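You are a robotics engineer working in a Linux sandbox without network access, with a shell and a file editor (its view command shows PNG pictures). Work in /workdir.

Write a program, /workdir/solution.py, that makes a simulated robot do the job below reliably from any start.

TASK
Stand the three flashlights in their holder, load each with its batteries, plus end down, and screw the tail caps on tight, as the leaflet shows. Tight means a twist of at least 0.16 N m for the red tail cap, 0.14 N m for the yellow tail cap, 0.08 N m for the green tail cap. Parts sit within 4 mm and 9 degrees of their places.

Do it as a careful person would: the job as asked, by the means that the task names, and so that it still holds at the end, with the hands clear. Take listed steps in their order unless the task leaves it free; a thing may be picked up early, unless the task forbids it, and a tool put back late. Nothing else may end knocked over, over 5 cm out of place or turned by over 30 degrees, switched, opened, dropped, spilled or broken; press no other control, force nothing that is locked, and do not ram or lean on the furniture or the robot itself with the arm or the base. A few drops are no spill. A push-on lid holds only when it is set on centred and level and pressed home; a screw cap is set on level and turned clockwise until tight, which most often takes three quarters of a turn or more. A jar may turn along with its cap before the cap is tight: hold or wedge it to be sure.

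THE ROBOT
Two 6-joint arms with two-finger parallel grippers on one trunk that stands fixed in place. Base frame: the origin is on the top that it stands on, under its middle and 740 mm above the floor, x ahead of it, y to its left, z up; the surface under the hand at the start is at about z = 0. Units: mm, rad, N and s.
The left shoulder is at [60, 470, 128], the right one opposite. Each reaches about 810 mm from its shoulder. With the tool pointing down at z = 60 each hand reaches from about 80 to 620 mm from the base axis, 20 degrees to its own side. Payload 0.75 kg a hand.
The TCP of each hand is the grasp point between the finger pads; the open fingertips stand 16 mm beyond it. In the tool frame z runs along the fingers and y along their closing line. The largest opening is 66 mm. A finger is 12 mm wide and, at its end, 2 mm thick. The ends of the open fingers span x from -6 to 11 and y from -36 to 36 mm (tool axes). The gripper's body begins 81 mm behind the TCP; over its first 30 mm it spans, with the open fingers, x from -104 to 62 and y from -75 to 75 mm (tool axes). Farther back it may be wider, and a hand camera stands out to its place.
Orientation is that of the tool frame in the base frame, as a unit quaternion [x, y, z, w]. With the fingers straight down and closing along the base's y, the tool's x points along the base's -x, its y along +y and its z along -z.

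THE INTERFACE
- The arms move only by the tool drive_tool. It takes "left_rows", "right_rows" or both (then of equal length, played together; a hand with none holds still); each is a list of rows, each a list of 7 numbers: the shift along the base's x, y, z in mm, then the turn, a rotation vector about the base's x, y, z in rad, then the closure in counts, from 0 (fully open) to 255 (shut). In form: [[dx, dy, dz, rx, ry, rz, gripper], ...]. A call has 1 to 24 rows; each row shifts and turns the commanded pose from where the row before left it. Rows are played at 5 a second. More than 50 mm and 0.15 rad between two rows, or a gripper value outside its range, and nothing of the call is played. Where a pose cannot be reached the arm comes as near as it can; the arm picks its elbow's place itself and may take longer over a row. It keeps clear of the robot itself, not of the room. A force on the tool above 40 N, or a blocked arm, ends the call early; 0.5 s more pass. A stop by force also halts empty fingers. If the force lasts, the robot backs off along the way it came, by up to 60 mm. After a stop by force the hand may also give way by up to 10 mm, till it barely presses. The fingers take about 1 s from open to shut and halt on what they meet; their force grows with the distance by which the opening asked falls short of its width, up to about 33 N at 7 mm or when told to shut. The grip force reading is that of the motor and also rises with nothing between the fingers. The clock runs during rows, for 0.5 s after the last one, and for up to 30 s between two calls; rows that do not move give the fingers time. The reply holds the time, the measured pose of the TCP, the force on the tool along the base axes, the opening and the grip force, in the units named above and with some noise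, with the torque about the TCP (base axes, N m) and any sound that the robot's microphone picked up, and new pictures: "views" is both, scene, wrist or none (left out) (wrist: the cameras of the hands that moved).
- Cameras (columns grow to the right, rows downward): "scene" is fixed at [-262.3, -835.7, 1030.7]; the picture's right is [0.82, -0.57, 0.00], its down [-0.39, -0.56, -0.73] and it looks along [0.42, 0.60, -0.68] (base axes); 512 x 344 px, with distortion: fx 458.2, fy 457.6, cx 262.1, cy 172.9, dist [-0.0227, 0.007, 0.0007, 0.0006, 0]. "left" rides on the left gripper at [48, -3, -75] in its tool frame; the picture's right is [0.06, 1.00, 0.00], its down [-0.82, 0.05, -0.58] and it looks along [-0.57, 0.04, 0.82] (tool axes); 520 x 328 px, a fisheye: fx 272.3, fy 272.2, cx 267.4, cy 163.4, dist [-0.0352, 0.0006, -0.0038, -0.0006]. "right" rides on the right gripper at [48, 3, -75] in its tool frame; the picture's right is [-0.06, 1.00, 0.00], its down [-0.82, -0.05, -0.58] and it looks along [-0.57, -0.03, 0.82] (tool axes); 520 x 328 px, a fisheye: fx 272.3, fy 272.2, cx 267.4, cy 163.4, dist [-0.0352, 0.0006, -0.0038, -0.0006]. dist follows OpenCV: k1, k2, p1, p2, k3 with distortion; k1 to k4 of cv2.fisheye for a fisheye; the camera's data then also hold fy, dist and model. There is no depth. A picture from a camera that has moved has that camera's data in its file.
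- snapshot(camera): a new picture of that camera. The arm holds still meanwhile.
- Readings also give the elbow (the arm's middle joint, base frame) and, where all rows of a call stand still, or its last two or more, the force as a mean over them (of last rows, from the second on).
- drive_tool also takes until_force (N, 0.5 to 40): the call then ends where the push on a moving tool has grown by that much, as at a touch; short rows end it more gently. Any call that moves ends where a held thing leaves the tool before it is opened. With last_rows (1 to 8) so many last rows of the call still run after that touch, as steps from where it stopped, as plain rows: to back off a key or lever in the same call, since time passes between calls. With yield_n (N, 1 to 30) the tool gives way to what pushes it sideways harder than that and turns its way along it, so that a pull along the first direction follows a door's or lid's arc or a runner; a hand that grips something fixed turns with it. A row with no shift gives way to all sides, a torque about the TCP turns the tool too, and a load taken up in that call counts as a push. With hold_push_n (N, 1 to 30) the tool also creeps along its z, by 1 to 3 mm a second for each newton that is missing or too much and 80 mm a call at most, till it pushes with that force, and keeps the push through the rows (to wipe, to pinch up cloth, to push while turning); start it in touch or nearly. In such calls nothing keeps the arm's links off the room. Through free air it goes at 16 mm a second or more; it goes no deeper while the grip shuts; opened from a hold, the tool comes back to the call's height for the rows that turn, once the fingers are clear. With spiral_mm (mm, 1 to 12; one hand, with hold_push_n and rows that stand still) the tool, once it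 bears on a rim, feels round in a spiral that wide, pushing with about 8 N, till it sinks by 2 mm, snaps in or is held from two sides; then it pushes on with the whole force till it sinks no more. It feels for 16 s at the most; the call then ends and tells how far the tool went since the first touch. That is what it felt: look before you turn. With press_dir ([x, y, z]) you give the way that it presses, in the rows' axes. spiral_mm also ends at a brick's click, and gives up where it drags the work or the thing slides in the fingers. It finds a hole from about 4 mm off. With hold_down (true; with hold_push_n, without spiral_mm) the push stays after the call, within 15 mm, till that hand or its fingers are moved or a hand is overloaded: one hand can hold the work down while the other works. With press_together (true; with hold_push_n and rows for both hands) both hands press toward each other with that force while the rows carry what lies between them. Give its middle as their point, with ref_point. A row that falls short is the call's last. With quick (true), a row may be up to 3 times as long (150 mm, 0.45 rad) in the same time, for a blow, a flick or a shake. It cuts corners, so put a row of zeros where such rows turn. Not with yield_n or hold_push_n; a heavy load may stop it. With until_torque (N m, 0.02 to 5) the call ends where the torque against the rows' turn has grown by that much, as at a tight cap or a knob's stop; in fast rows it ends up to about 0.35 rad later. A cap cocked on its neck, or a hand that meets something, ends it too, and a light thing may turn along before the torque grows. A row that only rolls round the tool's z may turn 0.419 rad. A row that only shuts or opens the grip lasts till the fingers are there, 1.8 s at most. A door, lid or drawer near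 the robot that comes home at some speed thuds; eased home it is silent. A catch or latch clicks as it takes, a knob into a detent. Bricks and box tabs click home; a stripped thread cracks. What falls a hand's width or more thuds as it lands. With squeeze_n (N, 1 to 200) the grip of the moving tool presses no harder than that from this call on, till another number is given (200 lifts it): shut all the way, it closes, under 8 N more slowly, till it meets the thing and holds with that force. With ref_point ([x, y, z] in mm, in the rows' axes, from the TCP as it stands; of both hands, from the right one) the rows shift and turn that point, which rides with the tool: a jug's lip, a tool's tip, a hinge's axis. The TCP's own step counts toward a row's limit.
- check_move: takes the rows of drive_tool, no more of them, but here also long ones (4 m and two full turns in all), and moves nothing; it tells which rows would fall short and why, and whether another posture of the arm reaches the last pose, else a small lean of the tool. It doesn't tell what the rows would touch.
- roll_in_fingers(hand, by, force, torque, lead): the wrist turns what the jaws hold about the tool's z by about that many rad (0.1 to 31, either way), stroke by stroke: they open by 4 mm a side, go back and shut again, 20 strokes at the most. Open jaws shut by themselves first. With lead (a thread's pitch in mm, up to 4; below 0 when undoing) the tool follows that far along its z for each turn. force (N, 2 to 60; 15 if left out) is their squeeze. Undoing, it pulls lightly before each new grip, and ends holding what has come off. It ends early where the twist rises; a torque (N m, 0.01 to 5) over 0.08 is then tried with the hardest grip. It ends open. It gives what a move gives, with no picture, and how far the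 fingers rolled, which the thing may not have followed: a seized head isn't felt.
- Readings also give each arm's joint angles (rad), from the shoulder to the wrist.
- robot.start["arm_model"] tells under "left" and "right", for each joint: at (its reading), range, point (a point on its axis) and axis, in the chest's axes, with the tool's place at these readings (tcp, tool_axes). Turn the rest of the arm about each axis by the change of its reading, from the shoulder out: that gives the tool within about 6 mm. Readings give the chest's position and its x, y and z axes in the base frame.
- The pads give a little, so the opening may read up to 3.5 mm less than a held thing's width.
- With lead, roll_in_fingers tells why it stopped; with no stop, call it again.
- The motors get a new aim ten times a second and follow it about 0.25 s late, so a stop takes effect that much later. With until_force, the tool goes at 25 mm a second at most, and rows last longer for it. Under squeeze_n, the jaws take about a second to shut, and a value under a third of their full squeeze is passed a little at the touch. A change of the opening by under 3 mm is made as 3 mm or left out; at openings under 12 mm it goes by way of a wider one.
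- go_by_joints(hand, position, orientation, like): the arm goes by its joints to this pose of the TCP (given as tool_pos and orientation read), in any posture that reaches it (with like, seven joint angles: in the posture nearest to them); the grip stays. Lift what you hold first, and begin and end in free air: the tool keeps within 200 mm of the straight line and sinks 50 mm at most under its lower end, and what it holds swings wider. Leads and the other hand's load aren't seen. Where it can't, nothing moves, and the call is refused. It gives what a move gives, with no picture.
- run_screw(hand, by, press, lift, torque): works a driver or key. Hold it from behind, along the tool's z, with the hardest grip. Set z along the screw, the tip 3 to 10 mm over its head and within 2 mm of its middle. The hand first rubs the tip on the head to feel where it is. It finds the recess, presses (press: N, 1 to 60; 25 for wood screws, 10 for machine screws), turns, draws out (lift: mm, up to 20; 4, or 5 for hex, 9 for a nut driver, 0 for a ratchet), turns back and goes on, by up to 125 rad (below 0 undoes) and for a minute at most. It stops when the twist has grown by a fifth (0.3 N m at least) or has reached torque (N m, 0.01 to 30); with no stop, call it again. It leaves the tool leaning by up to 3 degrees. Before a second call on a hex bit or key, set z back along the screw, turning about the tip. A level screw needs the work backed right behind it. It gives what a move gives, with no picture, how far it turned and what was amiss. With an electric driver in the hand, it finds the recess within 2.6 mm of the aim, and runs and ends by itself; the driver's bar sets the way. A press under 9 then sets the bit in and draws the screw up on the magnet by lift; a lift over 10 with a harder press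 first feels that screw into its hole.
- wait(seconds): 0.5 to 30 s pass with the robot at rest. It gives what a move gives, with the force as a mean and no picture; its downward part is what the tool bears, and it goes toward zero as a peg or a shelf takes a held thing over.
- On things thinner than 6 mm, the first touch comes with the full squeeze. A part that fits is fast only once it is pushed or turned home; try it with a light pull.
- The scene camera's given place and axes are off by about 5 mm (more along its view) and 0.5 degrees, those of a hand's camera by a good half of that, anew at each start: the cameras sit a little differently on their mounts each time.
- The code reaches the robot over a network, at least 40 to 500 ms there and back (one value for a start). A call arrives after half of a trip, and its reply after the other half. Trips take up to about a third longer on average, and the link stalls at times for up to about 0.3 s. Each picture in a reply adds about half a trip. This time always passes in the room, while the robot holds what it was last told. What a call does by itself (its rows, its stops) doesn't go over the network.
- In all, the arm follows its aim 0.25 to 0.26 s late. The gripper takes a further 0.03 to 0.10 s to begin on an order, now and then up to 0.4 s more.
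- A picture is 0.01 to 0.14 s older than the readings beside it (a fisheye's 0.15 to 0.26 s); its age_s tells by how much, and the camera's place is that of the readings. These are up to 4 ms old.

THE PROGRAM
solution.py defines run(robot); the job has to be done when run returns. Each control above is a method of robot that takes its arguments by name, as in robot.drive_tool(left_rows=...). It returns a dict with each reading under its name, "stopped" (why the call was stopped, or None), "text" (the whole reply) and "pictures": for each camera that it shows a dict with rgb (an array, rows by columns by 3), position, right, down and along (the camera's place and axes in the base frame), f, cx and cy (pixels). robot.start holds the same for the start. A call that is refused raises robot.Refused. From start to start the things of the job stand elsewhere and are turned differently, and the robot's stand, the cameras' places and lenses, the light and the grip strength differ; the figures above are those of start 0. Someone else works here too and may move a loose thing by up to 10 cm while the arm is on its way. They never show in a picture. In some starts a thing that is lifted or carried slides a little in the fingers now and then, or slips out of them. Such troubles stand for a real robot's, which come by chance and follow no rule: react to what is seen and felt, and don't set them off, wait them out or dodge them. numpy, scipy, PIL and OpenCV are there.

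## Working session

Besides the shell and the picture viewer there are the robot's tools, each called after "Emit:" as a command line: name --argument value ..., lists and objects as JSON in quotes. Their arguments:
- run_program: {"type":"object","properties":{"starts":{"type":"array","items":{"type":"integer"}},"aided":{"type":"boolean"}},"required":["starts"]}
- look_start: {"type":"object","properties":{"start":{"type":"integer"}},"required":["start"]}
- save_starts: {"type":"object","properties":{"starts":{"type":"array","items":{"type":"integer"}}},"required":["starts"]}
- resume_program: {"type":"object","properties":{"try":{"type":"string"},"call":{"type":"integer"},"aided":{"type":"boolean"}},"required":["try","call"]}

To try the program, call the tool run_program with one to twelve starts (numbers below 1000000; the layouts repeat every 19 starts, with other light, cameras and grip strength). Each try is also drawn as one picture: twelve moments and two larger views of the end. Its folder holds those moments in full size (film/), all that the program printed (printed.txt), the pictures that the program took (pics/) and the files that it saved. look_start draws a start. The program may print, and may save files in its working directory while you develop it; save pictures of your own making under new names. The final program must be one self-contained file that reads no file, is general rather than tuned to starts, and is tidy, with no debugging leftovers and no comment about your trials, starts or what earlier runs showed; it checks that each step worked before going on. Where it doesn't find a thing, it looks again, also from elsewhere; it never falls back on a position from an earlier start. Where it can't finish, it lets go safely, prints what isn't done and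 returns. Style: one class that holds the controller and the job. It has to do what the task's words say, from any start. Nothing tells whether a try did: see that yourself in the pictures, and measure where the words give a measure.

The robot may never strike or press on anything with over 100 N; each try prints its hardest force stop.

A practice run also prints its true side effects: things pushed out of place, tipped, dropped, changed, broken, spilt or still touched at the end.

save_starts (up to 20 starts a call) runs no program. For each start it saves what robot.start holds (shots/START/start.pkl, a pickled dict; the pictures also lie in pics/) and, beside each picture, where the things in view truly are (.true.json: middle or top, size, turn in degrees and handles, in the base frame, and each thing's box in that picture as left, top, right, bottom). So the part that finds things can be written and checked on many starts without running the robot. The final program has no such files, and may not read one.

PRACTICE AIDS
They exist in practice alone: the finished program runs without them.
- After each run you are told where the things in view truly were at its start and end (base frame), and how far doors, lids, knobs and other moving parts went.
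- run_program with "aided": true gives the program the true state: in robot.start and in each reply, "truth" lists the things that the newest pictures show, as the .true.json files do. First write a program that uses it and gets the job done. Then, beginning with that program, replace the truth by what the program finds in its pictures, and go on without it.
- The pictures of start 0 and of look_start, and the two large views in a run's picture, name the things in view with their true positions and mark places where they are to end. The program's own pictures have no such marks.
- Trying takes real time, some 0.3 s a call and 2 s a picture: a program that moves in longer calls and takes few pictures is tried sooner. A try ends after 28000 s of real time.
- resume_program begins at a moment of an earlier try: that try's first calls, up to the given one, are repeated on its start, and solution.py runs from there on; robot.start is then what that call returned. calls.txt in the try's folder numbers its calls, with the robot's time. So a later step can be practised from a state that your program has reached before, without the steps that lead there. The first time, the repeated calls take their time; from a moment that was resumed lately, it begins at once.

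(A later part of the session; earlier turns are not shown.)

```bash
cd /workdir && cat src/d_vis.py
```

```text
# ---------------------------------------------------------------- pictures

def project(lens, P):
    """Pixels of points in the frame of a fisheye camera."""
    r, k = np.hypot(P[..., 0], P[..., 1]) + 1e-9, lens.dist
    t = np.minimum(np.arctan2(r, P[..., 2]), 1.4)
    s = t * (1 + t**2 * (k[0] + t**2 * (k[1] + t**2 * (k[2] + t**2 * k[3])))) / r
    return P[..., :2] * s[..., None] * lens.f + lens.c


def unproject(lens, uv):
    """Unit rays of pixels."""
    xy, k = (uv - lens.c) / lens.f, lens.dist
    t = d = np.linalg.norm(xy, axis=-1) + 1e-9
    for _ in range(6):
        t = np.minimum(d / (1 + t**2 * (k[0] + t**2 * (k[1] + t**2 * (k[2] + t**2 * k[3])))), 1.5)
    return np.concatenate([xy * (np.sin(t) / d)[..., None], np.cos(t)[..., None]], -1)


def read_picture(picture):
    """A picture with its lens, its given pose and a likeness map for each material and for the table."""
    rgb = cv2.GaussianBlur(picture["rgb"].astype(np.float32), (0, 0), 0.6)
    r, g, b = np.moveaxis((rgb + 5) / (rgb + 5).sum(2, keepdims=True), 2, 0)
    value, tint = rgb.max(2), np.hypot(r - 0.34, b - 0.325)
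    like = np.stack([
        ramp(g, 0.305, 0.265) * ramp(r, 0.39, 0.46),
        ramp(b, 0.185, 0.135) * ramp(g, 0.27, 0.31) * ramp(r - g, -0.03, 0.02),
        ramp(g - r, 0.0, 0.06) * ramp(g - b, 0.03, 0.08),
        ramp(b - r, 0.06, 0.15) * ramp(b - g, 0.03, 0.08),
        np.maximum(ramp(value, 85, 50) * ramp(tint, 0.16, 0.09), ramp(value, 50, 30)),
        ramp(value, 170, 130) * ramp(tint, 0.085, 0.05),
        ramp(value, 60, 110) * ramp(tint, 0.10, 0.06)], 0).astype(np.float32)
    wood = ramp(r - b, 0.09, 0.13) * ramp(r - g, 0.03, 0.06) * ramp(g, 0.28, 0.30) * ramp(b, 0.13, 0.16)
    lens = Bag(f=np.array([picture["f"], picture["fy"]]), c=np.array([picture["cx"], picture["cy"]]),
               dist=np.array(picture["dist"], float))
    axes = np.column_stack([picture["right"], picture["down"], picture["along"]])
    pose = frame(Rotation.from_matrix(axes).as_matrix(), picture["position"])
    return Bag(picture=picture, rgb=rgb, like=like, wood=wood.astype(np.float32), lens=lens, pose=pose)


def clear_of_fingers(view, mount, opening):
    """The pixels that show the room: 1 there, 0 on the fingers and outside the lens's circle."""
    rows, columns = view.wood.shape
    hidden = np.ones((rows, columns), np.uint8)
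    cv2.circle(hidden, tuple(int(c) for c in view.lens.c), int(0.96 * view.lens.f[0]), 0, -1)
    hidden[[0, -1]] = hidden[:, [0, -1]] = 1
    a, b, c, d = FINGER + [0, opening / 2, 0]
    corners = [a + [0, 90, -40], a + [0, 0, -40], a, b, c, c + 0.8 * (d - c), d + [4, 0, 0], d + [4, 90, 0]]
    line = np.vstack([np.linspace(p, q, 8) for p, q in zip(corners, corners[1:] + corners[:1])])
    for side in (-1, 1):
        cv2.fillPoly(hidden, [project(view.lens, apply(inverse(mount), line * [1, side, 1])).astype(np.int32)], 1)
    return 1 - cv2.dilate(hidden, np.ones((5, 5), np.uint8)).astype(np.float32)


def bare_table(view):
    """The pixels well inside a stretch of smooth wood."""
    grey = np.log(cv2.GaussianBlur(view.rgb.sum(2), (0, 0), 0.8) + 30)
    smooth = np.hypot(*np.gradient(grey)) < 0.06
    return cv2.erode(((view.wood > 0.4) * smooth * view.clear).astype(np.float32), np.ones((9, 9)))


def sample(image, uv):
    flat = uv.reshape(-1, 2).astype(np.float32)
    pad = 256 - len(flat) % 256
    grid = np.concatenate([flat, np.zeros((pad, 2), np.float32)]).reshape(-1, 256, 2)
    out = cv2.remap(image, grid, None, cv2.INTER_LINEAR, borderMode=cv2.BORDER_CONSTANT)
    return out.reshape(-1, *image.shape[2:])[:len(flat)].reshape(uv.shape[:-1] + image.shape[2:])


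# ---------------------------------------------------------------- models of the parts

def walls(low, high):
    """Outward planes (normal, offset) between two rings of corners."""
    n = unit(np.cross(np.roll(low, -1, 0) - low, high - low))
    return np.column_stack([n, (n * low).sum(1)])


def solid(material, sides, z0, z1, size0, size1=None, centre=(0, 0), bore=None, trust=1.0):
    """An upright prism or cone (sides 0: round); a size is the distance from its middle to a side."""
    centre, size1 = np.array(centre, float), size0 if size1 is None else size1

    def ring(size, z):
        count = sides or 40
        a = circle(count) + np.pi / count
        xy = centre + np.array(size) / np.cos(np.pi / count) * np.column_stack([np.cos(a), np.sin(a)])
        return np.column_stack([xy, np.full(count, z)])

    def lines(a, b, count):
        t = (np.arange(count)[:, None, None] + 0.5) / count
        return (a + t * (b - a)).reshape(-1, 3), np.tile(b - a, (count, 1))

    rings = [ring(size0, z0), ring(size1, z1)] + ([ring(bore[0], z0), ring(bore[1], z1)] if bore else [])
    edges = [lines(r, np.roll(r, -1, 0), {0: 1, 4: 20, 6: 7}[sides]) for r in rings]
    if sides == 6:
        edges.append(lines(rings[0], rings[1], 4))
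    return Bag(material=material, sides=sides, z=(z0, z1), size=(size0, size1), centre=centre, trust=trust,
               given=(material, sides, bore, trust),
               planes=np.vstack([walls(rings[0], rings[1]), [0, 0, -1, -z0], [0, 0, 1, z1]]),
               bore=walls(rings[2], rings[3]) if bore else None,
               points=np.vstack([e[0] for e in edges]), tangents=np.vstack([e[1] for e in edges]))


def make_things():
    """The holder, and for each kit its flashlight, cells and cap."""
    def thing(name, kind, kit, colour, radius, length, anchor, parts):
        area = 900 if kind == "holder" else radius * length * (1.0 if kind == "light" else 1.5)
        return Bag(name=name, kind=kind, kit=kit, colour=colour, radius=radius, length=length, parts=parts, area=area,
                   anchor=np.array(anchor, float), parent=None, pose=None, last_place=None, fallen=False, done=False)

    parts = [solid(SLATE, 4, 2.3, PLATE_TOP, (130, 50))]
    for k in KITS:
        bore, at = k.flat + 0.85, (k.socket, SOCKET_Y)
        parts += [solid(k.colour, 6, PLATE_TOP, SOCKET_TOP - 1.7, bore + 4, centre=at, bore=(bore, bore)),
                  solid(k.colour, 6, SOCKET_TOP - 1.7, SOCKET_TOP, bore + 4, centre=at, bore=(bore, bore + 1.5))]
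    things = [thing("holder", "holder", None, YELLOW, 140, SOCKET_TOP, (KITS[1].socket, SOCKET_Y, 22), parts)]
    for k in KITS:
        neck, lip = k.height - THREAD_LENGTH, k.height - 1.4
        things.append(thing(f"{k.name} flashlight", "light", k, k.colour, k.flat * 1.1, k.height, (0, 0, k.height * 0.55), [
            solid(BLACK, 6, 0, 21.5, k.flat), solid(k.colour, 0, 21.5, 41, k.flat - 0.6, k.tube),
            solid(k.colour, 0, 41, neck, k.tube), solid(PALE, 0, neck, lip, k.thread),
            solid(PALE, 0, lip, k.height, k.thread, k.thread - 0.8, bore=(k.bore, k.bore + 1.3)),
            solid(BLACK, 0, lip - 1, lip + 0.02, k.bore)]))
        things.append(thing(f"{k.name} tail cap", "cap", k, k.colour, k.cap, CAP_HEIGHT, (0, 0, CAP_HEIGHT / 2), [
            solid(k.colour, 0, 0, CAP_HEIGHT - 2, k.cap), solid(k.colour, 0, CAP_HEIGHT - 2, CAP_HEIGHT, k.cap, k.cap - 1.4)]))
        r, end = k.cell_radius, k.cell_length
        for n in range(k.cells):
            things.append(thing(f"{k.cell} cell {n + 1}", "cell", k, BLUE, r, end, (0, 0, (k.band + end) / 2), [
                solid(PALE, 0, 2.3, k.band, r), solid(BLUE, 0, k.band, k.band + 4, r),
                solid(BLUE, 0, k.band + 4, end - 5, r, trust=0.2), solid(BLUE, 0, end - 5, end - 0.1, r),
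                solid(PALE, 0, end - 0.1, end, r - 0.8)]))
    for index, one in enumerate(things):
        one.slot = slice(36 + 6 * index, 42 + 6 * index)
    return things


def assembly(holder, lights):
    """The holder with these flashlights in their sockets, as one body."""
    whole = Bag(**vars(holder))
    for light in lights:
        at = np.array([light.kit.socket, SOCKET_Y, PLATE_TOP])
        whole.parts = whole.parts + [solid(*p.given[:2], p.z[0] + at[2], p.z[1] + at[2], *p.size, at[:2], *p.given[2:]) for p in light.parts]
        whole.length = max(whole.length, at[2] + light.length)
        if light.colour == holder.colour:
            whole.anchor, whole.area = at + UP * light.length / 2, light.area
    return whole


def middle(thing, pose):
    return apply(pose, UP * thing.length / 2)


def stances(thing, fallen):
    """The poses in which a thing may rest on the table; after a fall there are more of them."""
    if thing.kind == "holder":
        return [spin(a) for a in circle(60)]
    standing = [spin(a) for a in circle(24)[:4 if thing.kind == "light" else 1]]
    height = thing.kit.flat if thing.kind == "light" else thing.radius
    slope = np.arctan((thing.kit.flat - thing.kit.tube) / thing.length) if thing.kind == "light" else 0
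    lying = [spin(a) @ frame(turn(1, np.pi / 2 + slope), UP * (height + (0 if fallen else REST_LIFT))) for a in circle(48 if thing.kind == "light" else 24)]
    if not fallen:
        return lying if thing.kind == "cell" else standing
    return standing + lying + [frame(turn(0, np.pi), UP * thing.length)]


# ---------------------------------------------------------------- fitting models to pictures

def span(planes, eye, rays):
    """Where rays from eye enter and leave a convex body."""
    slope = rays @ planes[:, :3].T
    t = (planes[:, 3] - planes[:, :3] @ eye) / np.where(np.abs(slope) < 1e-9, 1e-9, slope)
    return np.where(slope < 0, t, -1e9).max(1), np.where(slope >= 0, t, 1e9).min(1)


def cast(bodies, rays):
    """Depth, material and body number along camera rays; a body is a thing and its pose in the camera."""
    depth, material, owner = np.full(len(rays), 1e9), np.full(len(rays), OTHER), np.full(len(rays), -1)
    for number, (thing, T) in enumerate(bodies):
        centre = middle(thing, T)
        near = np.flatnonzero(centre @ centre - (rays @ centre)**2 < thing.radius**2 + thing.length**2 / 4 + 60)
        eye, local = inverse(T)[:3, 3], rays[near] @ T[:3, :3]
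        for part in thing.parts if len(near) else []:
            enter, leave = span(part.planes, eye, local)
            if part.bore is not None:
                a, b = span(part.bore, eye, local)
                enter = np.where((a <= enter) & (enter < b), b, enter)
            hit = (enter < leave) & (enter > 0) & (enter < depth[near])
            depth[near[hit]], material[near[hit]], owner[near[hit]] = enter[hit], part.material, number
    return depth, material, owner


def edge_points(parts, eye):
    """Points, tangents and trust of all edges of a body, and of its round parts' outlines seen from eye."""
    edges = [(p.points, p.tangents, np.ones(len(p.points))) for p in parts]
    for p in parts:
        length = p.z[1] - p.z[0]
        if p.sides == 0 and length > 3:
            d, slope = eye[:2] - p.centre, (p.size[1] - p.size[0]) / length
            half = np.arccos(np.clip((p.size[0] + slope * (eye[2] - p.z[0])) / np.hypot(*d), -1, 1))
            count = 4 if length < 9 else 10 if length < 32 else 26
            t = (np.arange(count)[:, None] + 0.5) / count
            for a in np.arctan2(d[1], d[0]) + np.array([half, -half]):
                low, high = (np.array([*(p.centre + s * np.array([np.cos(a), np.sin(a)])), z]) for s, z in zip(p.size, p.z))
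                edges.append((low + t * (high - low), np.tile(high - low, (count, 1)), np.full(count, p.trust)))
    return [np.concatenate(column) for column in zip(*edges)]


def image_normals(lens, T, points, tangents):
    uv = project(lens, apply(T, points))
    return uv, unit(project(lens, apply(T, points + 0.01 * tangents)) - uv)[:, ::-1] * [1, -1]


def contour(view, thing, T, others=()):
    """The visible edges of a thing that part two materials, with normals from the inner to the outer."""
    points, tangents, trust = edge_points(thing.parts, inverse(T)[:3, 3])
    uv, normal = image_normals(view.lens, T, points, tangents)
    inside = sample(view.clear, uv) > 0.99
    points, trust, uv, normal = points[inside], trust[inside], uv[inside], normal[inside]
    far = np.linalg.norm(apply(T, points), axis=1)
    rays = unproject(view.lens, uv + np.array([-2.0, -0.5, 0.5, 2.0])[:, None, None] * normal).reshape(-1, 3)
    depth, material, owner = (a.reshape(4, -1) for a in cast([(thing, T), *others], rays))
    swap = np.where((owner[1] == 0) & (owner[2] == 0), material[1] > material[2], owner[2] == 0)
    inner, outer = np.where(swap, material[2], material[1]), np.where(swap, material[1], material[2])
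    good = ((inner != outer) & (material[0] == material[1]) & (material[2] == material[3])
            & (depth[1:3].min(0) > far - 4 - far / 25) & (owner[1:3] == 0).any(0)
            & ((owner[1:3] <= 0) | (depth[1:3] > far - 1)).all(0)
            & ~((np.minimum(inner, outer) == BLACK) & (np.maximum(inner, outer) == SLATE)))
    return Bag(points=points[good], uv=uv[good], normal=np.where(swap[:, None], -normal, normal)[good],
               inner=inner[good], outer=outer[good], trust=trust[good], near=ramp(far[good], 260, 150), share=inside.mean())


def likeness(view, materials, uv):
    """How well the picture at uv (first axis: one row for each material given) shows those materials."""
    out = np.zeros(uv.shape[:-1], np.float32)
    for m in np.unique(materials):
        if m != OTHER:
            out[materials == m] = sample(view.like[m], uv[materials == m])
    return out


def match(view, edge, shifts):
    """How well a contour lies on the picture at each of these shifts, from 0 to 1."""
    some = slice(None, None, max(1, len(edge.uv) // 90))
    uv, n, inner = edge.uv[some, None] + shifts, edge.normal[some, None], edge.inner[some]
    weight = np.where(inner <= BLUE, 1.0, 0.4)
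    return weight @ (likeness(view, inner, uv - 2 * n) - likeness(view, inner, uv + 2 * n)) / weight.sum()


def shift_grid(reach):
    axis = np.arange(-(reach // 2), reach // 2 + 1) * 2.0
    return np.stack(np.meshgrid(axis, axis), -1).reshape(-1, 2)


def find_edges(view, edge, reach):
    """For each contour point, the offset along its normal to the edge in the picture, and its quality.

    From near by, shiny outlines mirror the room, so there an edge counts even without the right colours.
    """
    s = np.arange(-reach - 3, reach + 3.1, 0.5)
    uv = edge.uv[:, None] + s[:, None] * edge.normal[:, None]
    along = edge.normal[:, None, ::-1] * [1, -1]
    rgb = (sample(view.rgb, uv) + sample(view.rgb, uv + along) + sample(view.rgb, uv - along)) / 3
    inner, outer = likeness(view, edge.inner, uv), likeness(view, edge.outer, uv)
    mid, clear = np.arange(5, len(s) - 5), sample(view.clear, uv) > 0.99
    near, pale = edge.near[:, None], edge.inner[:, None] == PALE
    deep = likeness(view, edge.inner, uv[:, mid] - 5 * edge.normal[:, None])
    fits = np.maximum(inner[:, mid - 4], near * deep) * (1 - 0.85 * inner[:, mid + 4])
    fits *= np.where(edge.outer[:, None] == OTHER, 1, 0.4 + 0.6 * outer[:, mid + 4])
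    fits = np.maximum(fits, near * np.where(pale, 0.5, 0.4 * (1 - inner[:, mid + 4]))) * clear[:, mid - 4] * clear[:, mid + 4]
    slope = np.zeros(uv.shape[:2])
    slope[:, 1:-1] = np.linalg.norm(rgb[:, 2:] - rgb[:, :-2], axis=2)
    peak = (slope[:, mid] >= slope[:, mid - 1]) & (slope[:, mid] > slope[:, mid + 1])
    quality = peak * fits * ramp(slope[:, mid], 2, 14)
    best = np.argmax(quality * (slope[:, mid] + 1e-6)**0.3 * (1 - 0.4 * (s[mid] / (reach + 0.5))**2), 1)
    rows, k = np.arange(len(best)), mid[best]
    a, b, c = slope[rows, k - 1], slope[rows, k], slope[rows, k + 1]
    return s[k] + np.clip(0.25 * (a - c) / np.minimum(a - 2 * b + c, -1e-6), -0.5, 0.5), quality[rows, best]


def pixel_motions(lens, T, points):
    """How the pixels of a body's points move with a small motion of the body: (points, 2, 6)."""
    P = apply(T, points)
    by_shift = np.stack([(project(lens, P + 0.01 * axis) - project(lens, P)) / 0.01 for axis in T[:3, :3].T], -1)
    return np.concatenate([by_shift, np.cross(points[:, None], by_shift)], -1)


def fit(view, outline, T, spread):
    """Fits a body to a picture, from its expected pose T in the camera and that pose's covariance.

    outline gives the body's contour at a pose. The result holds the small motion to the pose found,
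    what the picture alone tells of it (info, pull) and the share of the contour that it bears out.
    """
    edge, d = outline(T), np.zeros(6)
    if len(edge.uv) < 20:
        return None
    J = pixel_motions(view.lens, T, edge.points)
    whole = J.mean(0)
    doubt = whole @ spread @ whole.T + np.eye(2)
    if np.trace(doubt) > 6:
        shifts = shift_grid(min(3.2 * np.sqrt(np.linalg.eigvalsh(doubt)[1]), 50))
        score = match(view, edge, shifts) - 0.015 * ((shifts @ np.linalg.inv(doubt)) * shifts).sum(1)
        d = spread @ whole.T @ np.linalg.solve(doubt, shifts[np.argmax(score)])
    warp = np.sqrt(np.einsum("nij,jk,nik->n", J - whole, spread, J - whole).max())
    prior = np.linalg.inv(spread)
    warp += 0.7 * np.sqrt(np.trace(doubt)) * edge.near.mean()
    for reach in (12, 9, 6, 4, 3, 2)[0 if warp > 5 else 1 if warp > 3 else 2 if warp > 1.5 else 3:]:
        now = T @ nudge(d)
        edge = outline(now)
        if len(edge.uv) < 20:
            return None
        offset, quality = find_edges(view, edge, reach)
        J = np.einsum("ni,nij->nj", edge.normal, pixel_motions(view.lens, now, edge.points))
        target, left = J @ d + offset, offset
        for scale in reach / np.array([1.5, 2.5, 3, 3, 3]):
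            weight = edge.trust * quality * (quality > 0.1) / (1 + (left / scale)**2)**2 * min(1, 50 / len(offset)) / 0.4**2
            info, pull = J.T @ (weight[:, None] * J), J.T @ (weight * target)
            d = np.linalg.solve(info + prior, pull)
            left = target - J @ d
    counts = edge.trust * np.where(edge.inner == PALE, 0.3, 1)
    borne = (quality > 0.15) & (np.abs(left) < 1.0)
    return Bag(motion=d, pose=T @ nudge(d), info=info, pull=pull, edge=edge, borne=borne,
               support=counts @ borne / counts.sum(), count=(borne & (edge.inner != PALE)).sum(), surprise=d @ prior @ d)


def finger_contour(view, T):
    """The edges of the fully open fingers, for the tool's pose T in the camera."""
    a, b, c, d = FINGER + [0, FULL_OPENING / 2, 0]
    points, tangents = [], []
    for p, q, t in ((a, b, np.linspace(0.1, 0.97, 24)), (b, c, np.linspace(0.2, 0.8, 8)), (c, d, np.linspace(0.04, 0.7, 16))):
        for side in (-1, 1):
            points.append((p + t[:, None] * (q - p)) * [1, side, 1])
            tangents.append(np.tile((q - p) * [side, 1, side], (len(t), 1)))
    points = np.vstack(points)
    uv, normal = image_normals(view.lens, T, points, np.vstack(tangents))
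    return Bag(points=points, uv=uv, normal=normal, inner=np.full(len(uv), BLACK),
               outer=np.full(len(uv), OTHER), trust=np.ones(len(uv)), near=np.zeros(len(uv)))


def spread_on_table(thing, pose, place, heading, height=0.4, lean=0.004):
    """The covariance, in its own frame, of the pose of a thing that rests on something level."""
    to_body = adjoint(inverse(pose) @ shift(*middle(thing, pose)[:2], pose[2, 3]))
    return to_body @ np.diag(np.array([place, place, height, lean, lean, heading])**2) @ to_body.T


def picture_doubt(thing, T, point):
    """The covariance of the errors that stay in a fit around this point of a thing, however sharp the picture."""
    ray = point - inverse(T)[:3, 3]
    far, doubt = np.linalg.norm(ray), np.eye(6) * 0.005**2
    doubt[:3, :3] = np.eye(3) * (0.1 + far / 1200)**2 + np.outer(ray, ray) * ((0.15 + far / 1100) / thing.radius)**2
    doubt = adjoint(shift(*point)) @ doubt @ adjoint(shift(*point)).T
    doubt[5, 5] += (thing.kind == "light") * (far / 250 / thing.radius)**2
    return doubt


def colour_share(view, thing, T, others, least=0.0):
    """The mean likeness of the pixels that a thing's coloured faces should fill; None if too small a part shows."""
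    uv = project(view.lens, apply(T, np.vstack([p.points for p in thing.parts])))
    uv = np.stack(np.meshgrid(*np.linspace(uv.min(0), uv.max(0), 26).T), -1).reshape(-1, 2)
    rays = unproject(view.lens, uv)
    material = cast([(thing, T)], rays)[1]
    mine = (material <= BLUE) & (cast([(thing, T), *others], rays)[2] == 0) & (sample(view.clear, uv) > 0.99)
    return likeness(view, material[mine], uv[mine]).mean() if mine.sum() > max(25, least * (material <= BLUE).sum()) else None


def plus_sign(view, cell, T, up):
    """How much whiter a picture is on a cell's plus band than beyond its other end: a log of the ratio."""
    facing = unit((unit(inverse(T)[:3, 3]) + 0.6 * up) * [1, 1, 0]) * cell.radius
    z = np.linspace(2.5, 9, 6)
    uv = project(view.lens, apply(T, facing + UP * np.array([cell.kit.band - z, cell.length + z])[..., None]))
    if sample(view.clear, uv).min() < 0.99:
        return 0.0
    plus, minus = sample(view.rgb, uv).min(-1).mean(1) + 1
    return np.log(plus / minus)


def detect(view, camera, thing, others, fallen):
    """Poses (score, pose in the base frame) where a picture shows such a thing; others are known bodies."""
    mask = (view.like[thing.colour] > 0.5) & (view.clear > 0.99)
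    pixels = np.argwhere(mask)[:, ::-1].astype(float)
    _, material, _ = cast(others, unproject(view.lens, pixels))
    mask[mask] = material != thing.colour
    mask = cv2.morphologyEx(mask.astype(np.uint8), cv2.MORPH_CLOSE, np.ones((3, 3), np.uint8))
    count, labels, stats, centres = cv2.connectedComponentsWithStats(mask)
    found, poses, into = [], stances(thing, fallen), inverse(camera)

    def under(pixel, pose):
        """The pose moved over the table so that the thing's anchor is seen at that pixel."""
        ray, anchor = camera[:3, :3] @ unproject(view.lens, pixel), apply(pose, thing.anchor)
        return shift(*(camera[:3, 3] + ray * (anchor[2] - camera[2, 3]) / min(ray[2], -0.05) - anchor)) @ pose

    def polarity(stance, T):
        lying_cell = thing.kind == "cell" and abs(stance[2, 2]) < 0.5
        return ramp(plus_sign(view, thing, T, stance[2, :3]), -0.1, 0.2) if lying_cell else 1

    for blob in range(1, count):
        anchor = apply(under(centres[blob], poses[0]), thing.anchor)
        scale = view.lens.f[0] / np.linalg.norm(anchor - camera[:3, 3])
        if not 0.25 < stats[blob, 4] / (thing.area * scale**2) < 5 or stats[blob, 4] < 25 or scale < 0.38:
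            continue
        shifts, tries = shift_grid(min(4 + 0.3 * stats[blob, 2:4].max(), 30)), []
        for pose in poses:
            edge = contour(view, thing, into @ under(centres[blob], pose))
            if len(edge.uv) >= 20:
                score = match(view, edge, shifts)
                pose = under(centres[blob] + shifts[np.argmax(score)], pose)
                tries.append((score.max() * polarity(pose, into @ pose), pose))
        rays = unproject(view.lens, np.argwhere(labels == blob)[:, ::-1].astype(float))
        for score, pose in sorted(tries, key=lambda t: -t[0])[:3]:
            result = score > 0.2 and fit(view, lambda T: contour(view, thing, T, others), into @ pose,
                                         spread_on_table(thing, pose, 2 / scale, 0.15, 3, 0.02))
            if result and result.edge.share > 0.7:
                share = colour_share(view, thing, result.pose, others) or 0
                covered = (cast([(thing, result.pose)], rays)[1] == thing.colour).mean()
                score = result.support * ramp(share, 0.2, 0.7) * ramp(covered, 0.75, 0.96) * polarity(pose, result.pose)
                if score > 0.35:
                    found.append((score + 0.05 * min(scale, 1), camera @ result.pose))
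    return found
```

```bash
cd /workdir && cat src/e_job.py
```

```text
# ---------------------------------------------------------------- controller and job

class FlashlightJob:
    """Controls the two arms and does the job.

    Arms, cameras and things form a tree: each camera and thing has its pose in a parent's frame
    (None is the base), and a slot in the filter's covariance for the error of that pose.
    """

    def __init__(self, robot):
        self.robot, self.reading, self.rng = robot, robot.start, np.random.default_rng(0)
        self.things, self.arms = make_things(), []
        self.holder, self.setbacks = self.things[0], 0
        for n, hand in enumerate(HANDS):
            tool = self.read_tool(hand)
            arm = Bag(kind="arm", hand=hand, q=backward(hand, tool, 0.5), error=np.zeros(12), command=tool, grip=0,
                      bias=np.zeros(6), free_bias=np.zeros(6), side=np.zeros(6), band=DEAD_BAND[0], slot=slice(18 * n, 18 * n + 12))
            mount = inverse(tool) @ read_picture(robot.start["pictures"][hand]).pose
            arm.camera = Bag(kind="camera", parent=arm, pose=mount, slot=slice(18 * n + 12, 18 * n + 18))
            self.arms.append(arm)
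        doubts = [OFFSET_DOUBT, DRIFT_DOUBT, MOUNT_DOUBT] * 2 + [np.zeros(6)] * len(self.things)
        self.cov = np.diag(np.concatenate(doubts)**2)
        self.field = distance_field(np.clip(2.2 * (map_points()[..., 0] - 380), 200, 280))

    # ------------------------------------------------------------ the filter

    def posture(self, arm):
        """The arm's true joint angles, as far as they are known."""
        return arm.q + arm.error[:6] + arm.error[6:]

    def pose(self, node):
        """The pose of a tool, a camera or a thing in the base frame."""
        if node is None:
            return np.eye(4)
        return forward(node.hand, self.posture(node)) if node.kind == "arm" else self.pose(node.parent) @ node.pose

    def motions(self, node):
        """The small motion in the base frame that each of the filter's errors gives a node."""
        H = np.zeros((6, len(self.cov)))
        if node is not None and node.kind == "arm":
            H[:, node.slot] = np.tile(joint_motions(node.hand, self.posture(node)), 2)
        elif node is not None:
            H = self.motions(node.parent)
            H[:, node.slot] = adjoint(self.pose(node))
        return H

    def relative(self, node, base):
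        """A node's pose in the frame of base, and how the filter's errors move it there (own axes)."""
        T = self.pose(node)
        return inverse(self.pose(base)) @ T, adjoint(inverse(T)) @ (self.motions(node) - self.motions(base))

    def correct(self, H, info, pull):
        """The Kalman update for a measured small motion, given in information form."""
        gain = self.cov @ H.T @ np.linalg.inv(np.eye(6) + info @ H @ self.cov @ H.T)
        change, cov = gain @ pull, self.cov - gain @ info @ H @ self.cov
        self.cov = (cov + cov.T) / 2
        for arm in self.arms:
            arm.error += change[arm.slot]
        for node in [arm.camera for arm in self.arms] + self.known():
            node.pose = node.pose @ nudge(change[node.slot])

    def constrain(self, thing, base, pose, spread):
        """Tells the filter that a thing has this pose in the frame of base, with this covariance."""
        T, H = self.relative(thing, base)
        step, info = inverse(T) @ pose, np.linalg.inv(spread)
        self.correct(H, info, info @ np.concatenate([step[:3, 3], rotation_vector(step[:3, :3])]))

    def attach(self, thing, parent):
        """From now on a thing moves with this parent."""
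        pose, H = self.relative(thing, parent)
        A = np.eye(len(self.cov))
        A[thing.slot] = H
        thing.parent, thing.pose, self.cov = parent, pose, A @ self.cov @ A.T

    def assume(self, thing, parent, pose, spread):
        """Forgets what was known of a thing's pose and sets a new one."""
        self.cov[thing.slot], self.cov[:, thing.slot] = 0, 0
        thing.parent, thing.pose, self.cov[thing.slot, thing.slot] = parent, pose, spread

    def set_joints(self, arm, q):
        """Takes new joint readings; the part of the arm's error that depends on its posture fades."""
        keep = np.exp(-np.linalg.norm((q - arm.q) * Q_WEIGHT) / DRIFT_WAY)
        drift = slice(arm.slot.start + 6, arm.slot.stop)
        arm.q, arm.error[6:] = q, keep * arm.error[6:]
        self.cov[drift] *= keep
        self.cov[:, drift] *= keep
        self.cov[drift, drift] += np.diag(DRIFT_DOUBT**2 * (1 - keep**2))

    def known(self):
        return [t for t in self.things if self.is_known(t)]

    def is_known(self, node):
        return node is None or node.kind == "arm" or node.pose is not None and self.is_known(node.parent)

    def other(self, arm):
        return self.arms[arm is self.arms[0]]

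    def load(self, arm):
        """The thing in an arm's fingers, or None."""
        return next((t for t in self.things if t.parent is arm), None)

    # ------------------------------------------------------------ moving

    def read_tool(self, hand):
        return frame(Rotation.from_quat(self.reading[f"{hand}_orientation"]).as_matrix(), self.reading[f"{hand}_tool_pos"])

    def opening(self, arm):
        return self.reading[f"{arm.hand}_opening"]

    def order(self, control, **arguments):
        """Calls one of the robot's controls and takes in its readings."""
        self.reading = getattr(self.robot, control)(**arguments)
        for arm in self.arms:
            q = backward(arm.hand, self.read_tool(arm.hand), 0.5)
            self.set_joints(arm, arm.q if q is None else q)
        return self.reading

    def drive(self, arm, rows, **options):
        """Plays rows on one arm; returns why it was stopped, or None."""
        for some in np.array_split(np.arange(len(rows)), 1 + (len(rows) - 1) // 24):
            stopped = self.order("drive_tool", **{f"{arm.hand}_rows": [[*map(float, rows[i]), arm.grip] for i in some]}, **options)["stopped"]
            if stopped:
                arm.command, arm.side = self.read_tool(arm.hand), np.zeros(6)
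                return stopped
            for i in some:
                arm.command = frame(Rotation.from_rotvec(rows[i][3:]).as_matrix() @ arm.command[:3, :3], arm.command[:3, 3] + rows[i][:3])
        return None

    def play(self, arm, postures, still=1, free=True, learn=False):
        """Drives through true postures; each joint's command leads by its bias and its friction's dead band.

        free tells that the arm touches nothing at the end, learn that the way is short enough to judge the bands.
        """
        start, side, rows = arm.q, arm.side, []
        last, before, command, run = start, arm.command, backward(arm.hand, arm.command, 0.5), np.zeros(6)
        for q in np.array(postures).reshape(-1, 6) - (self.posture(arm) - arm.q):
            side, run, last = np.clip(side + (q - last) / 0.0005, -1, 1), run * (run * (q - last) >= 0) + q - last, q
            command = q + arm.bias + side * arm.band
            T = forward(arm.hand, command)
            row = np.concatenate([T[:3, 3] - before[:3, 3], rotation_vector(T[:3, :3] @ before[:3, :3].T)])
            parts = 1 + int(max(np.linalg.norm(row[:3]) / 49, np.linalg.norm(row[3:]) / 0.147))
            rows, before = rows + [row / parts] * parts, T
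        stopped = self.drive(arm, rows + [np.zeros(6)] * still)
        if stopped:
            raise Mishap(f"the {arm.hand} arm was {stopped}")
        if command is not None:
            lag, moved = command - arm.q, (arm.q - start) * side
            sure = (np.abs(side) == 1) & ((run * side > 0.04) | (moved > 0.003) & (moved < 2 * run * side + 0.02))
            side = np.where(sure, side, np.clip((lag - arm.bias) / arm.band, -1, 1))
            turned = learn & sure & (side * arm.side < -0.9) & (moved < 0.08)
            arm.band = np.clip(arm.band + turned * 0.12 * ((lag - arm.bias) * side - arm.band), *DEAD_BAND[1:])
            arm.side, arm.bias = side, lag - side * arm.band
        if free and len(postures):
            arm.free_bias = arm.bias

    def relax(self, arm):
        """Takes the command back to where the arm presses on nothing."""
        arm.bias, arm.side = arm.free_bias, np.zeros(6)
        self.play(arm, [self.posture(arm)], free=False)

    def glide(self, arm, goal, step=6.0, tip=np.zeros(3), free=True, learn=True):
        """Takes the tool to a pose, its point tip on a straight line; free tells that it touches nothing."""
        T = self.pose(arm)
        w = rotation_vector(goal[:3, :3] @ T[:3, :3].T)
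        w *= max(0, 1 - 0.006 / (np.linalg.norm(w) + 1e-9))
        a, b = apply(T, tip), apply(goal, tip)
        end, postures = backward(arm.hand, goal, 0.12), []
        bend = 0 if end is None else np.abs(end - self.posture(arm)).max()
        for t in easing(max(np.linalg.norm(b - a), 250 * np.linalg.norm(w), 170 * bend) / step):
            R = Rotation.from_rotvec(t * w).as_matrix() @ T[:3, :3]
            postures.append(backward(arm.hand, frame(R, a + t * (b - a) - R @ tip), 0.12))
        if any(q is None for q in postures):
            raise Mishap(f"the {arm.hand} arm can't reach that far")
        self.play(arm, postures, free=free, learn=free and learn)

    def trim(self, arm, goal, tip, sideways, upward):
        """A small correction of the point tip, made by the joints that friction will upset least."""
        T, q = self.pose(arm), self.posture(arm)
        scale = 1 / np.array([sideways, sideways, upward, 0.02, 0.02, 0.03])
        J = scale[:, None] * (adjoint(shift(*-apply(T, tip))) @ joint_motions(arm.hand, q))
        error = scale * np.concatenate([apply(goal, tip) - apply(T, tip), rotation_vector(goal[:3, :3] @ T[:3, :3].T)])
        choices = []
        for used in np.array(list(product((0, 1), repeat=6))):
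            A = J * used
            change = np.linalg.solve(A.T @ A + np.eye(6) / 0.06**2, A.T @ error)
            doubt = used * (0.0004 + 0.15 * np.abs(np.sign(change) - arm.side) * arm.band)
            choices.append((((A @ change - error)**2).sum() + ((J * doubt)**2).sum() + change @ change / 0.06**2, change))
        change = min(choices, key=lambda c: c[0])[1]
        self.play(arm, q + easing(np.abs(change).max() / 0.02)[:, None] * change, learn=True)

    def on_tool(self, arm):
        """Balls in the tool frame that cover the hand and what it holds."""
        thing, balls = self.load(arm), hand_balls(self.opening(arm))
        return balls if thing is None else np.vstack([balls, load_balls(thing, thing.pose)])

    def world(self, arm, ignore=(), with_other=True):
        """What an arm has to keep clear of."""
        blocks = [(self.pose(t) @ shift(0, 0, t.length / 2),
                   np.array([130, 50, t.length / 2] if t is self.holder else [t.radius, t.length / 2]))
                  for t in self.known() if t.parent is not arm and t not in ignore]
        blocks += [(shift(x + 10, y, 0), ARM_BASE) for x, y, _ in SHOULDER.values()]
        other = self.other(arm)
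        P, radius = arm_balls(other.hand, self.posture(other) if with_other else PARKED * MIRROR[other.hand], self.on_tool(other))
        return Bag(field=self.field, floor=0.0, blocks=blocks, balls=np.vstack([POLE, np.column_stack([P[0], radius + 10])]))

    def try_travel(self, arm, goal):
        """Takes an arm through free air to a posture; False if no way is free."""
        thing, world, on_tool = self.load(arm), self.world(arm), self.on_tool(arm)
        alone = clearance(arm.hand, goal, on_tool, self.world(arm, with_other=False))
        if (clearance(arm.hand, goal, on_tool, world) < np.minimum(alone, 30) - 1).any():
            return False
        upright = thing is not None and thing.kind == "light" and self.pose(thing)[2, 2] > 0.9
        path = find_path(arm.hand, self.posture(arm), goal, on_tool, world, self.rng, thing.pose[:3, 2] if upright else None)
        if path is None:
            return False
        self.play(arm, pace(arm.hand, path, 26 if thing else 38))
        return True

    def travel(self, arm, goal):
        """Takes an arm to a posture; the other arm makes way if it has to."""
        if not self.try_travel(arm, goal):
            self.park(self.other(arm))
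            if not self.try_travel(arm, goal):
                raise Mishap(f"no free way was found for the {arm.hand} arm")

    def park(self, arm):
        """Takes an arm back to its own side; False if no way is free."""
        home = PARKED * MIRROR[arm.hand]
        return np.abs(self.posture(arm) - home).max() < 0.1 or self.try_travel(arm, home)

    def rise(self, arm, height, step=15.0):
        """Lifts the tool straight up by this much, or as far as the arm reaches."""
        goals = [shift(0, 0, z) @ self.pose(arm) for z in np.arange(height, 0, -5.0)]
        goal = next((T for T in goals if backward(arm.hand, T) is not None), None)
        if goal is not None:
            self.glide(arm, goal, step, learn=False)

    # ------------------------------------------------------------ seeing

    def snap(self, arm):
        view = read_picture(self.robot.snapshot(camera=arm.hand)["pictures"][arm.hand])
        other = self.other(arm)
        P, radius = arm_balls(other.hand, self.posture(other), self.on_tool(other))
        view.arm, view.q, view.screens = arm, arm.q, np.vstack([POLE, np.column_stack([P[0], radius])])
        view.clear = clear_of_fingers(view, arm.camera.pose, self.opening(arm))
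        balls = hand_balls(self.opening(other))
        P = apply(inverse(self.pose(arm.camera)) @ self.pose(other), balls[:, :3])
        for point, uv, radius in zip(P, project(view.lens, P), balls[:, 3]):
            if point[2] > 50:
                cv2.circle(view.clear, tuple(uv.astype(int).tolist()), int(1.5 + view.lens.f[0] * radius / np.linalg.norm(point)), 0, -1)
        return view

    def bodies(self, view, skip=None):
        """The known things with their poses in a picture's camera, its arm being where it took it."""
        self.set_joints(view.arm, view.q)
        into = inverse(self.pose(view.arm.camera))
        return [(t, into @ self.pose(t)) for t in self.known() if t is not skip]

    def measure(self, view, thing, extra=0.0):
        """Fits a thing to a picture near its expected pose, with some extra covariance; or None."""
        others = self.bodies(view, thing)
        T, H = self.relative(thing, view.arm.camera)
        spread = H @ self.cov @ H.T + extra + np.diag([1e-2] * 3 + [1e-6] * 3)
        result = fit(view, lambda pose: contour(view, thing, pose, others), T,
                     1.5 * spread + picture_doubt(thing, T, UP * thing.length / 2))
        if result is None or result.count < 12:
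            return result and Bag(support=0.0, surprise=0.0)
        damp = np.linalg.inv(np.eye(6) + result.info @ picture_doubt(thing, T, result.edge.points[result.borne].mean(0)))
        info, pull = damp @ result.info, damp @ result.pull
        push = np.linalg.solve(np.eye(6) + info @ spread, pull)
        return Bag(H=H, info=info, pull=pull, support=result.support, surprise=push @ spread @ push, edge=result.edge)

    def track(self, view, thing, wanted):
        """Follows a thing in a picture: True if it is seen, False if it is gone, None if that can't be told.

        A wanted thing may have moved a little; any other serves as a landmark only where it fits well.
        """
        first = self.measure(view, thing)
        if first is None:
            return None
        if wanted and (first.support < 0.65 or first.surprise > 25):
            extra = self.looseness(thing)
            second = self.measure(view, thing, extra)
            if second and second.surprise < 16 and second.support > max(0.55, first.support + 0.2 * (first.surprise < 25) - 0.05):
                self.cov[thing.slot, thing.slot] += extra
                self.correct(second.H, second.info, second.pull)
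                return True
        if first.support > (0.48 if wanted else 0.6) and first.surprise < (25 if wanted else 16):
            self.correct(first.H, first.info, first.pull)
            return True
        share = self.share(view, thing, 0.6)
        return False if share is not None and share < 0.15 else None

    def share(self, view, thing, least=0.0):
        """How much of a thing's colour a picture shows where it should be; None if that place is hidden."""
        others = self.bodies(view, thing)
        ray = np.linspace(self.pose(view.arm.camera)[:3, 3], middle(thing, self.pose(thing)), 30)[:, None]
        if (np.linalg.norm(ray - view.screens[:, :3], axis=2) < view.screens[:, 3] + 30).any():
            return None
        return colour_share(view, thing, self.relative(thing, view.arm.camera)[0], others, least)

    def looseness(self, thing):
        """The covariance of a small unforeseen move of a thing."""
        if thing.parent is None:
            return spread_on_table(thing, thing.pose, 8, 0.15)
        if thing.parent.kind == "arm":
            about_pads = adjoint(inverse(thing.pose) @ shift(*PADS))
            slide = np.concatenate([thing.pose[:3, 2], np.zeros(3)])
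            spread = about_pads @ (np.diag(np.array([2.5, 0.2, 2.5, 0.01, 0.12, 0.01])**2) + 25 * np.outer(slide, slide)) @ about_pads.T
            return spread + np.diag([0, 0, 0, 0, 0, 0.05**2])
        return np.diag(np.array([0.6, 0.6, 2, 0.02, 0.02, 0.05])**2)

    def rest_on_table(self, thing, lift=0.0, doubt=0.4):
        """Tells the filter that a thing stands or lies on the table, in the way that it seems to."""
        pose = self.pose(thing)
        stance = min(stances(thing, True), key=lambda T: abs(T[2, 2] - pose[2, 2]))
        axis, centre = pose[:3, 2], middle(thing, pose)
        wanted = unit(axis * [1, 1, 0]) * np.hypot(*stance[:2, 2]) + UP * stance[2, 2]
        level = frame(Rotation.align_vectors(wanted, axis)[0].as_matrix() @ pose[:3, :3])
        level[:3, 3] = [*centre[:2], middle(thing, stance)[2] + lift] - middle(thing, level)
        self.constrain(thing, None, level, spread_on_table(thing, level, 300, 3, doubt))

    def find(self, thing, views, fallen=False):
        """Looks for a thing in some pictures and, if it is there, begins to track it."""
        found, body = [], assembly(thing, [t for t in self.things if t.parent is thing])
        for view in views:
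            others = self.bodies(view)
            found += [Bag(score=score, pose=pose, view=view, at=middle(thing, pose)[:2])
                      for score, pose in detect(view, self.pose(view.arm.camera), body, others, fallen)]
        for t in self.known():
            if t.parent is None and t is not self.holder and thing is not self.holder:
                found = [f for f in found if np.linalg.norm(f.at - middle(t, t.pose)[:2]) > t.radius + thing.radius - 4]
        found = [f for f in found if f.at[0] < 620]
        if not found:
            return False
        near = 18 if thing.kind == "cell" else 50
        best = max(found, key=lambda f: 2 * f.score + sum(
            max([g.score - 0.25 for g in found if g.view is view and np.linalg.norm(g.at - f.at) < near] + [0]) for view in views))
        self.set_joints(best.view.arm, best.view.q)
        self.assume(thing, best.view.arm.camera, inverse(self.pose(best.view.arm.camera)) @ best.pose, np.zeros((6, 6)))
        first = self.measure(best.view, thing, np.diag([9.0] * 3 + [1e-3] * 3))
        self.cov[thing.slot, thing.slot] = np.diag([1e3] * 3 + [0.05, 0.05, 0.05 if thing.kind in ("holder", "light") else 1e-4])
        if first is None or first.support < 0.4:
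            thing.pose = None
            return False
        self.correct(first.H, first.info, first.pull)
        self.attach(thing, None)
        for _ in range(2):
            self.rest_on_table(thing, *(() if thing.kind != "cell" else (2.5, 3.0) if fallen else (REST_LIFT, 0.6)))
        for view in views:
            if view is not best.view:
                result = self.measure(view, thing)
                if result and result.support > 0.5 and result.surprise < 25:
                    self.correct(result.H, result.info, result.pull)
        return True

    def calibrate_mount(self, arm, views):
        """Finds how the camera sits on the hand from the open fingers, which all its pictures share."""
        mine = [view for view in views if view.arm is arm]
        view = read_picture(dict(mine[0].picture, rgb=np.percentile([v.rgb for v in mine], 65, axis=0)))
        view.clear = np.pad(np.ones(np.array(view.wood.shape) - 6, np.float32), 3)
        T, H = self.relative(arm, arm.camera)
        result = fit(view, lambda pose: finger_contour(view, pose), T, H @ self.cov @ H.T + np.eye(6) * 1e-8)
        if result and result.support > 0.5:
            damp = np.linalg.inv(np.eye(6) + result.info @ np.diag(np.array([0.3, 0.2, 0.5, 0.006, 0.006, 0.006])**2))
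            self.correct(H, damp @ result.info, damp @ result.pull)

    def map_obstacles(self, views):
        """Marks as taken whatever part of the table is neither seen bare nor explained by a known thing."""
        points, self.bare = map_points(), np.zeros(MAP_SHAPE[:2], bool)
        for view in views:
            self.set_joints(view.arm, view.q)
            P = apply(inverse(self.pose(view.arm.camera)), points)
            self.bare |= (sample(bare_table(view), project(view.lens, P)) > 0.9) & (np.linalg.norm(P, axis=-1) < 720)
        taken = ~self.bare
        for t in self.known():
            d = np.abs(apply(inverse(self.pose(t)), points) - UP * t.length / 2)
            taken &= ((d[..., 0] > 165) | (d[..., 1] > 85) if t is self.holder else np.linalg.norm(d, axis=-1) > 85
                      if t.kind == "cell" else np.hypot(d[..., 0], d[..., 1]) > t.radius + 45)
        labels = ndimage.label(ndimage.binary_closing(ndimage.binary_opening(taken, np.ones((2, 2))), np.ones((5, 5))))[0]
        taken = (labels > 0) & (np.bincount(labels.ravel())[labels] > 14)
        depth = np.cumsum(taken & (points[..., 0] > 400), axis=0) * MAP_STEP
        self.field = distance_field(taken * np.clip(50 + 2.2 * depth, 95, 280))

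    def take_views(self, spots):
        """A picture from each spot (an arm and a posture) that can be reached."""
        views = []
        for arm, q in spots:
            self.park(self.other(arm))
            if self.try_travel(arm, q):
                views.append(self.snap(arm))
        return views

    def find_missing(self, views):
        """Looks in some pictures for all things whose place isn't known."""
        now = [arm.q for arm in self.arms]
        for thing in sorted(self.things, key=lambda t: ("holder", "light", "cap", "cell").index(t.kind)):
            if thing.pose is None and not thing.done:
                if not self.find(thing, views, thing.fallen) and thing.last_place is not None and not thing.fallen:
                    thing.fallen = self.find(thing, views, True)
        for arm, q in zip(self.arms, now):
            self.set_joints(arm, q)

    def survey(self):
        """Finds all things and maps what else stands on the table."""
        for arm in self.arms:
            self.rise(arm, 290 - self.pose(arm)[2, 3])
        self.park(self.arms[0])
        views = self.take_views([(arm, q * MIRROR[arm.hand]) for arm in self.arms for q in SURVEY])
        now = [arm.q for arm in self.arms]
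        for arm in self.arms:
            self.calibrate_mount(arm, views)
        self.find_missing(views)
        self.map_obstacles(views)
        for arm, q in zip(self.arms, now):
            self.set_joints(arm, q)

    def search(self, thing):
        """Looks again for a missing thing: first around its last place, then all over the table."""
        def remoteness(spot):
            camera = forward(spot[0].hand, spot[1]) @ spot[0].camera.pose
            ray = (np.array([300, 0, 0]) if thing.last_place is None else thing.last_place * [1, 1, 0]) - camera[:3, 3]
            return np.linalg.norm(ray) / 600 - unit(ray) @ unit(camera[:3, 2] + 0.2 * -camera[:3, 1]) + bool(self.load(spot[0]))

        spots = [(arm, q * MIRROR[arm.hand] + self.rng.normal(size=6) * 0.04) for arm in self.arms for q in SURVEY]
        order, views = np.argsort([remoteness(spot) for spot in spots]), []
        for some in (order[:4], order[4:]):
            views += self.take_views([spots[n] for n in sorted(some)])
            self.find_missing(views)
            if self.is_known(thing):
                return
        raise Mishap(f"the {thing.name} is nowhere to be seen")

    def forget(self, thing):
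        thing.last_place, thing.parent, thing.pose = middle(thing, self.pose(thing)), None, None
        thing.fallen |= thing.kind == "cell"

    def follow(self, view, wanted=()):
        """Follows the near things in a picture, the wanted ones last; returns those that it shows."""
        eye, seen = self.pose(view.arm.camera)[:3, 3], []
        near = [t for t in self.known() if np.linalg.norm(middle(t, self.pose(t)) - eye) < 480]
        for thing in sorted(near, key=lambda t: t in wanted):
            found = self.is_known(thing) and self.track(view, thing, thing in wanted)
            if found:
                seen.append(thing)
            elif found is False and self.is_known(thing) and thing.parent is None:
                self.forget(thing)
        return seen

    def look(self, arms, *wanted):
        """Takes a picture with each of these arms; each wanted thing has to be seen in one of them."""
        views, seen = [], []
        for arm in arms:
            views.append(self.snap(arm))
            seen += self.follow(views[-1], wanted)
        for thing in wanted:
            if thing not in seen or not self.is_known(thing):
                root = self.holder if thing.parent is self.holder else thing
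                if root.parent is None and root.pose is not None:
                    self.forget(root)
                raise Mishap(f"the {thing.name} is not seen where it was expected")
        return views

    def watch(self, arm, point, blind):
        """Brings an idle arm's camera to see a point across the direction blind; False if it can't get there."""
        poses = [viewpoint(point, *where) for where in product((190, 240, 300, 380), circle(24), (0.5, 0.75, 1.0))]
        q = np.array([self.posture(arm)] + [q for q in (backward(arm.hand, T, -0.12) for T in poses) if q is not None])
        links, world = chain(arm.hand, q), self.world(arm)
        sight = point - links.tcp - links.tool @ arm.camera.pose[:3, 3]
        ray, far = unit(sight), np.linalg.norm(sight, axis=1)
        hidden = gaps(point - np.linspace(70, 180, 12)[:, None, None] * ray, world).min(0)
        aside = np.linalg.norm(np.einsum("nij,ni->nj", links.tool, ray) - SIGHT, axis=1)
        room = clearance(arm.hand, q, self.on_tool(arm), world).min(1)
        costs = (4 * (unit(ray[:, :2]) @ unit(blind[:2]))**2 + (far / 300)**2 + 3 * (ray[:, 2] + 0.4)**2 + 2 * ramp(room, 70, 30)
                 + 3 * ramp(hidden, 25, 0) + 0.1 * q[:, 3]**2 + 0.05 * q[:, 5]**2 + 0.4 * (np.arange(len(q)) > 0)
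                 + 0.5 * self.setbacks * self.rng.uniform(size=len(q)))
        costs[(room < 30) | (aside > 0.2) | (far > 400)] = np.inf
        return any(n == 0 or self.try_travel(arm, q[n]) for n in np.argsort(costs)[:4] if np.isfinite(costs[n]))
```

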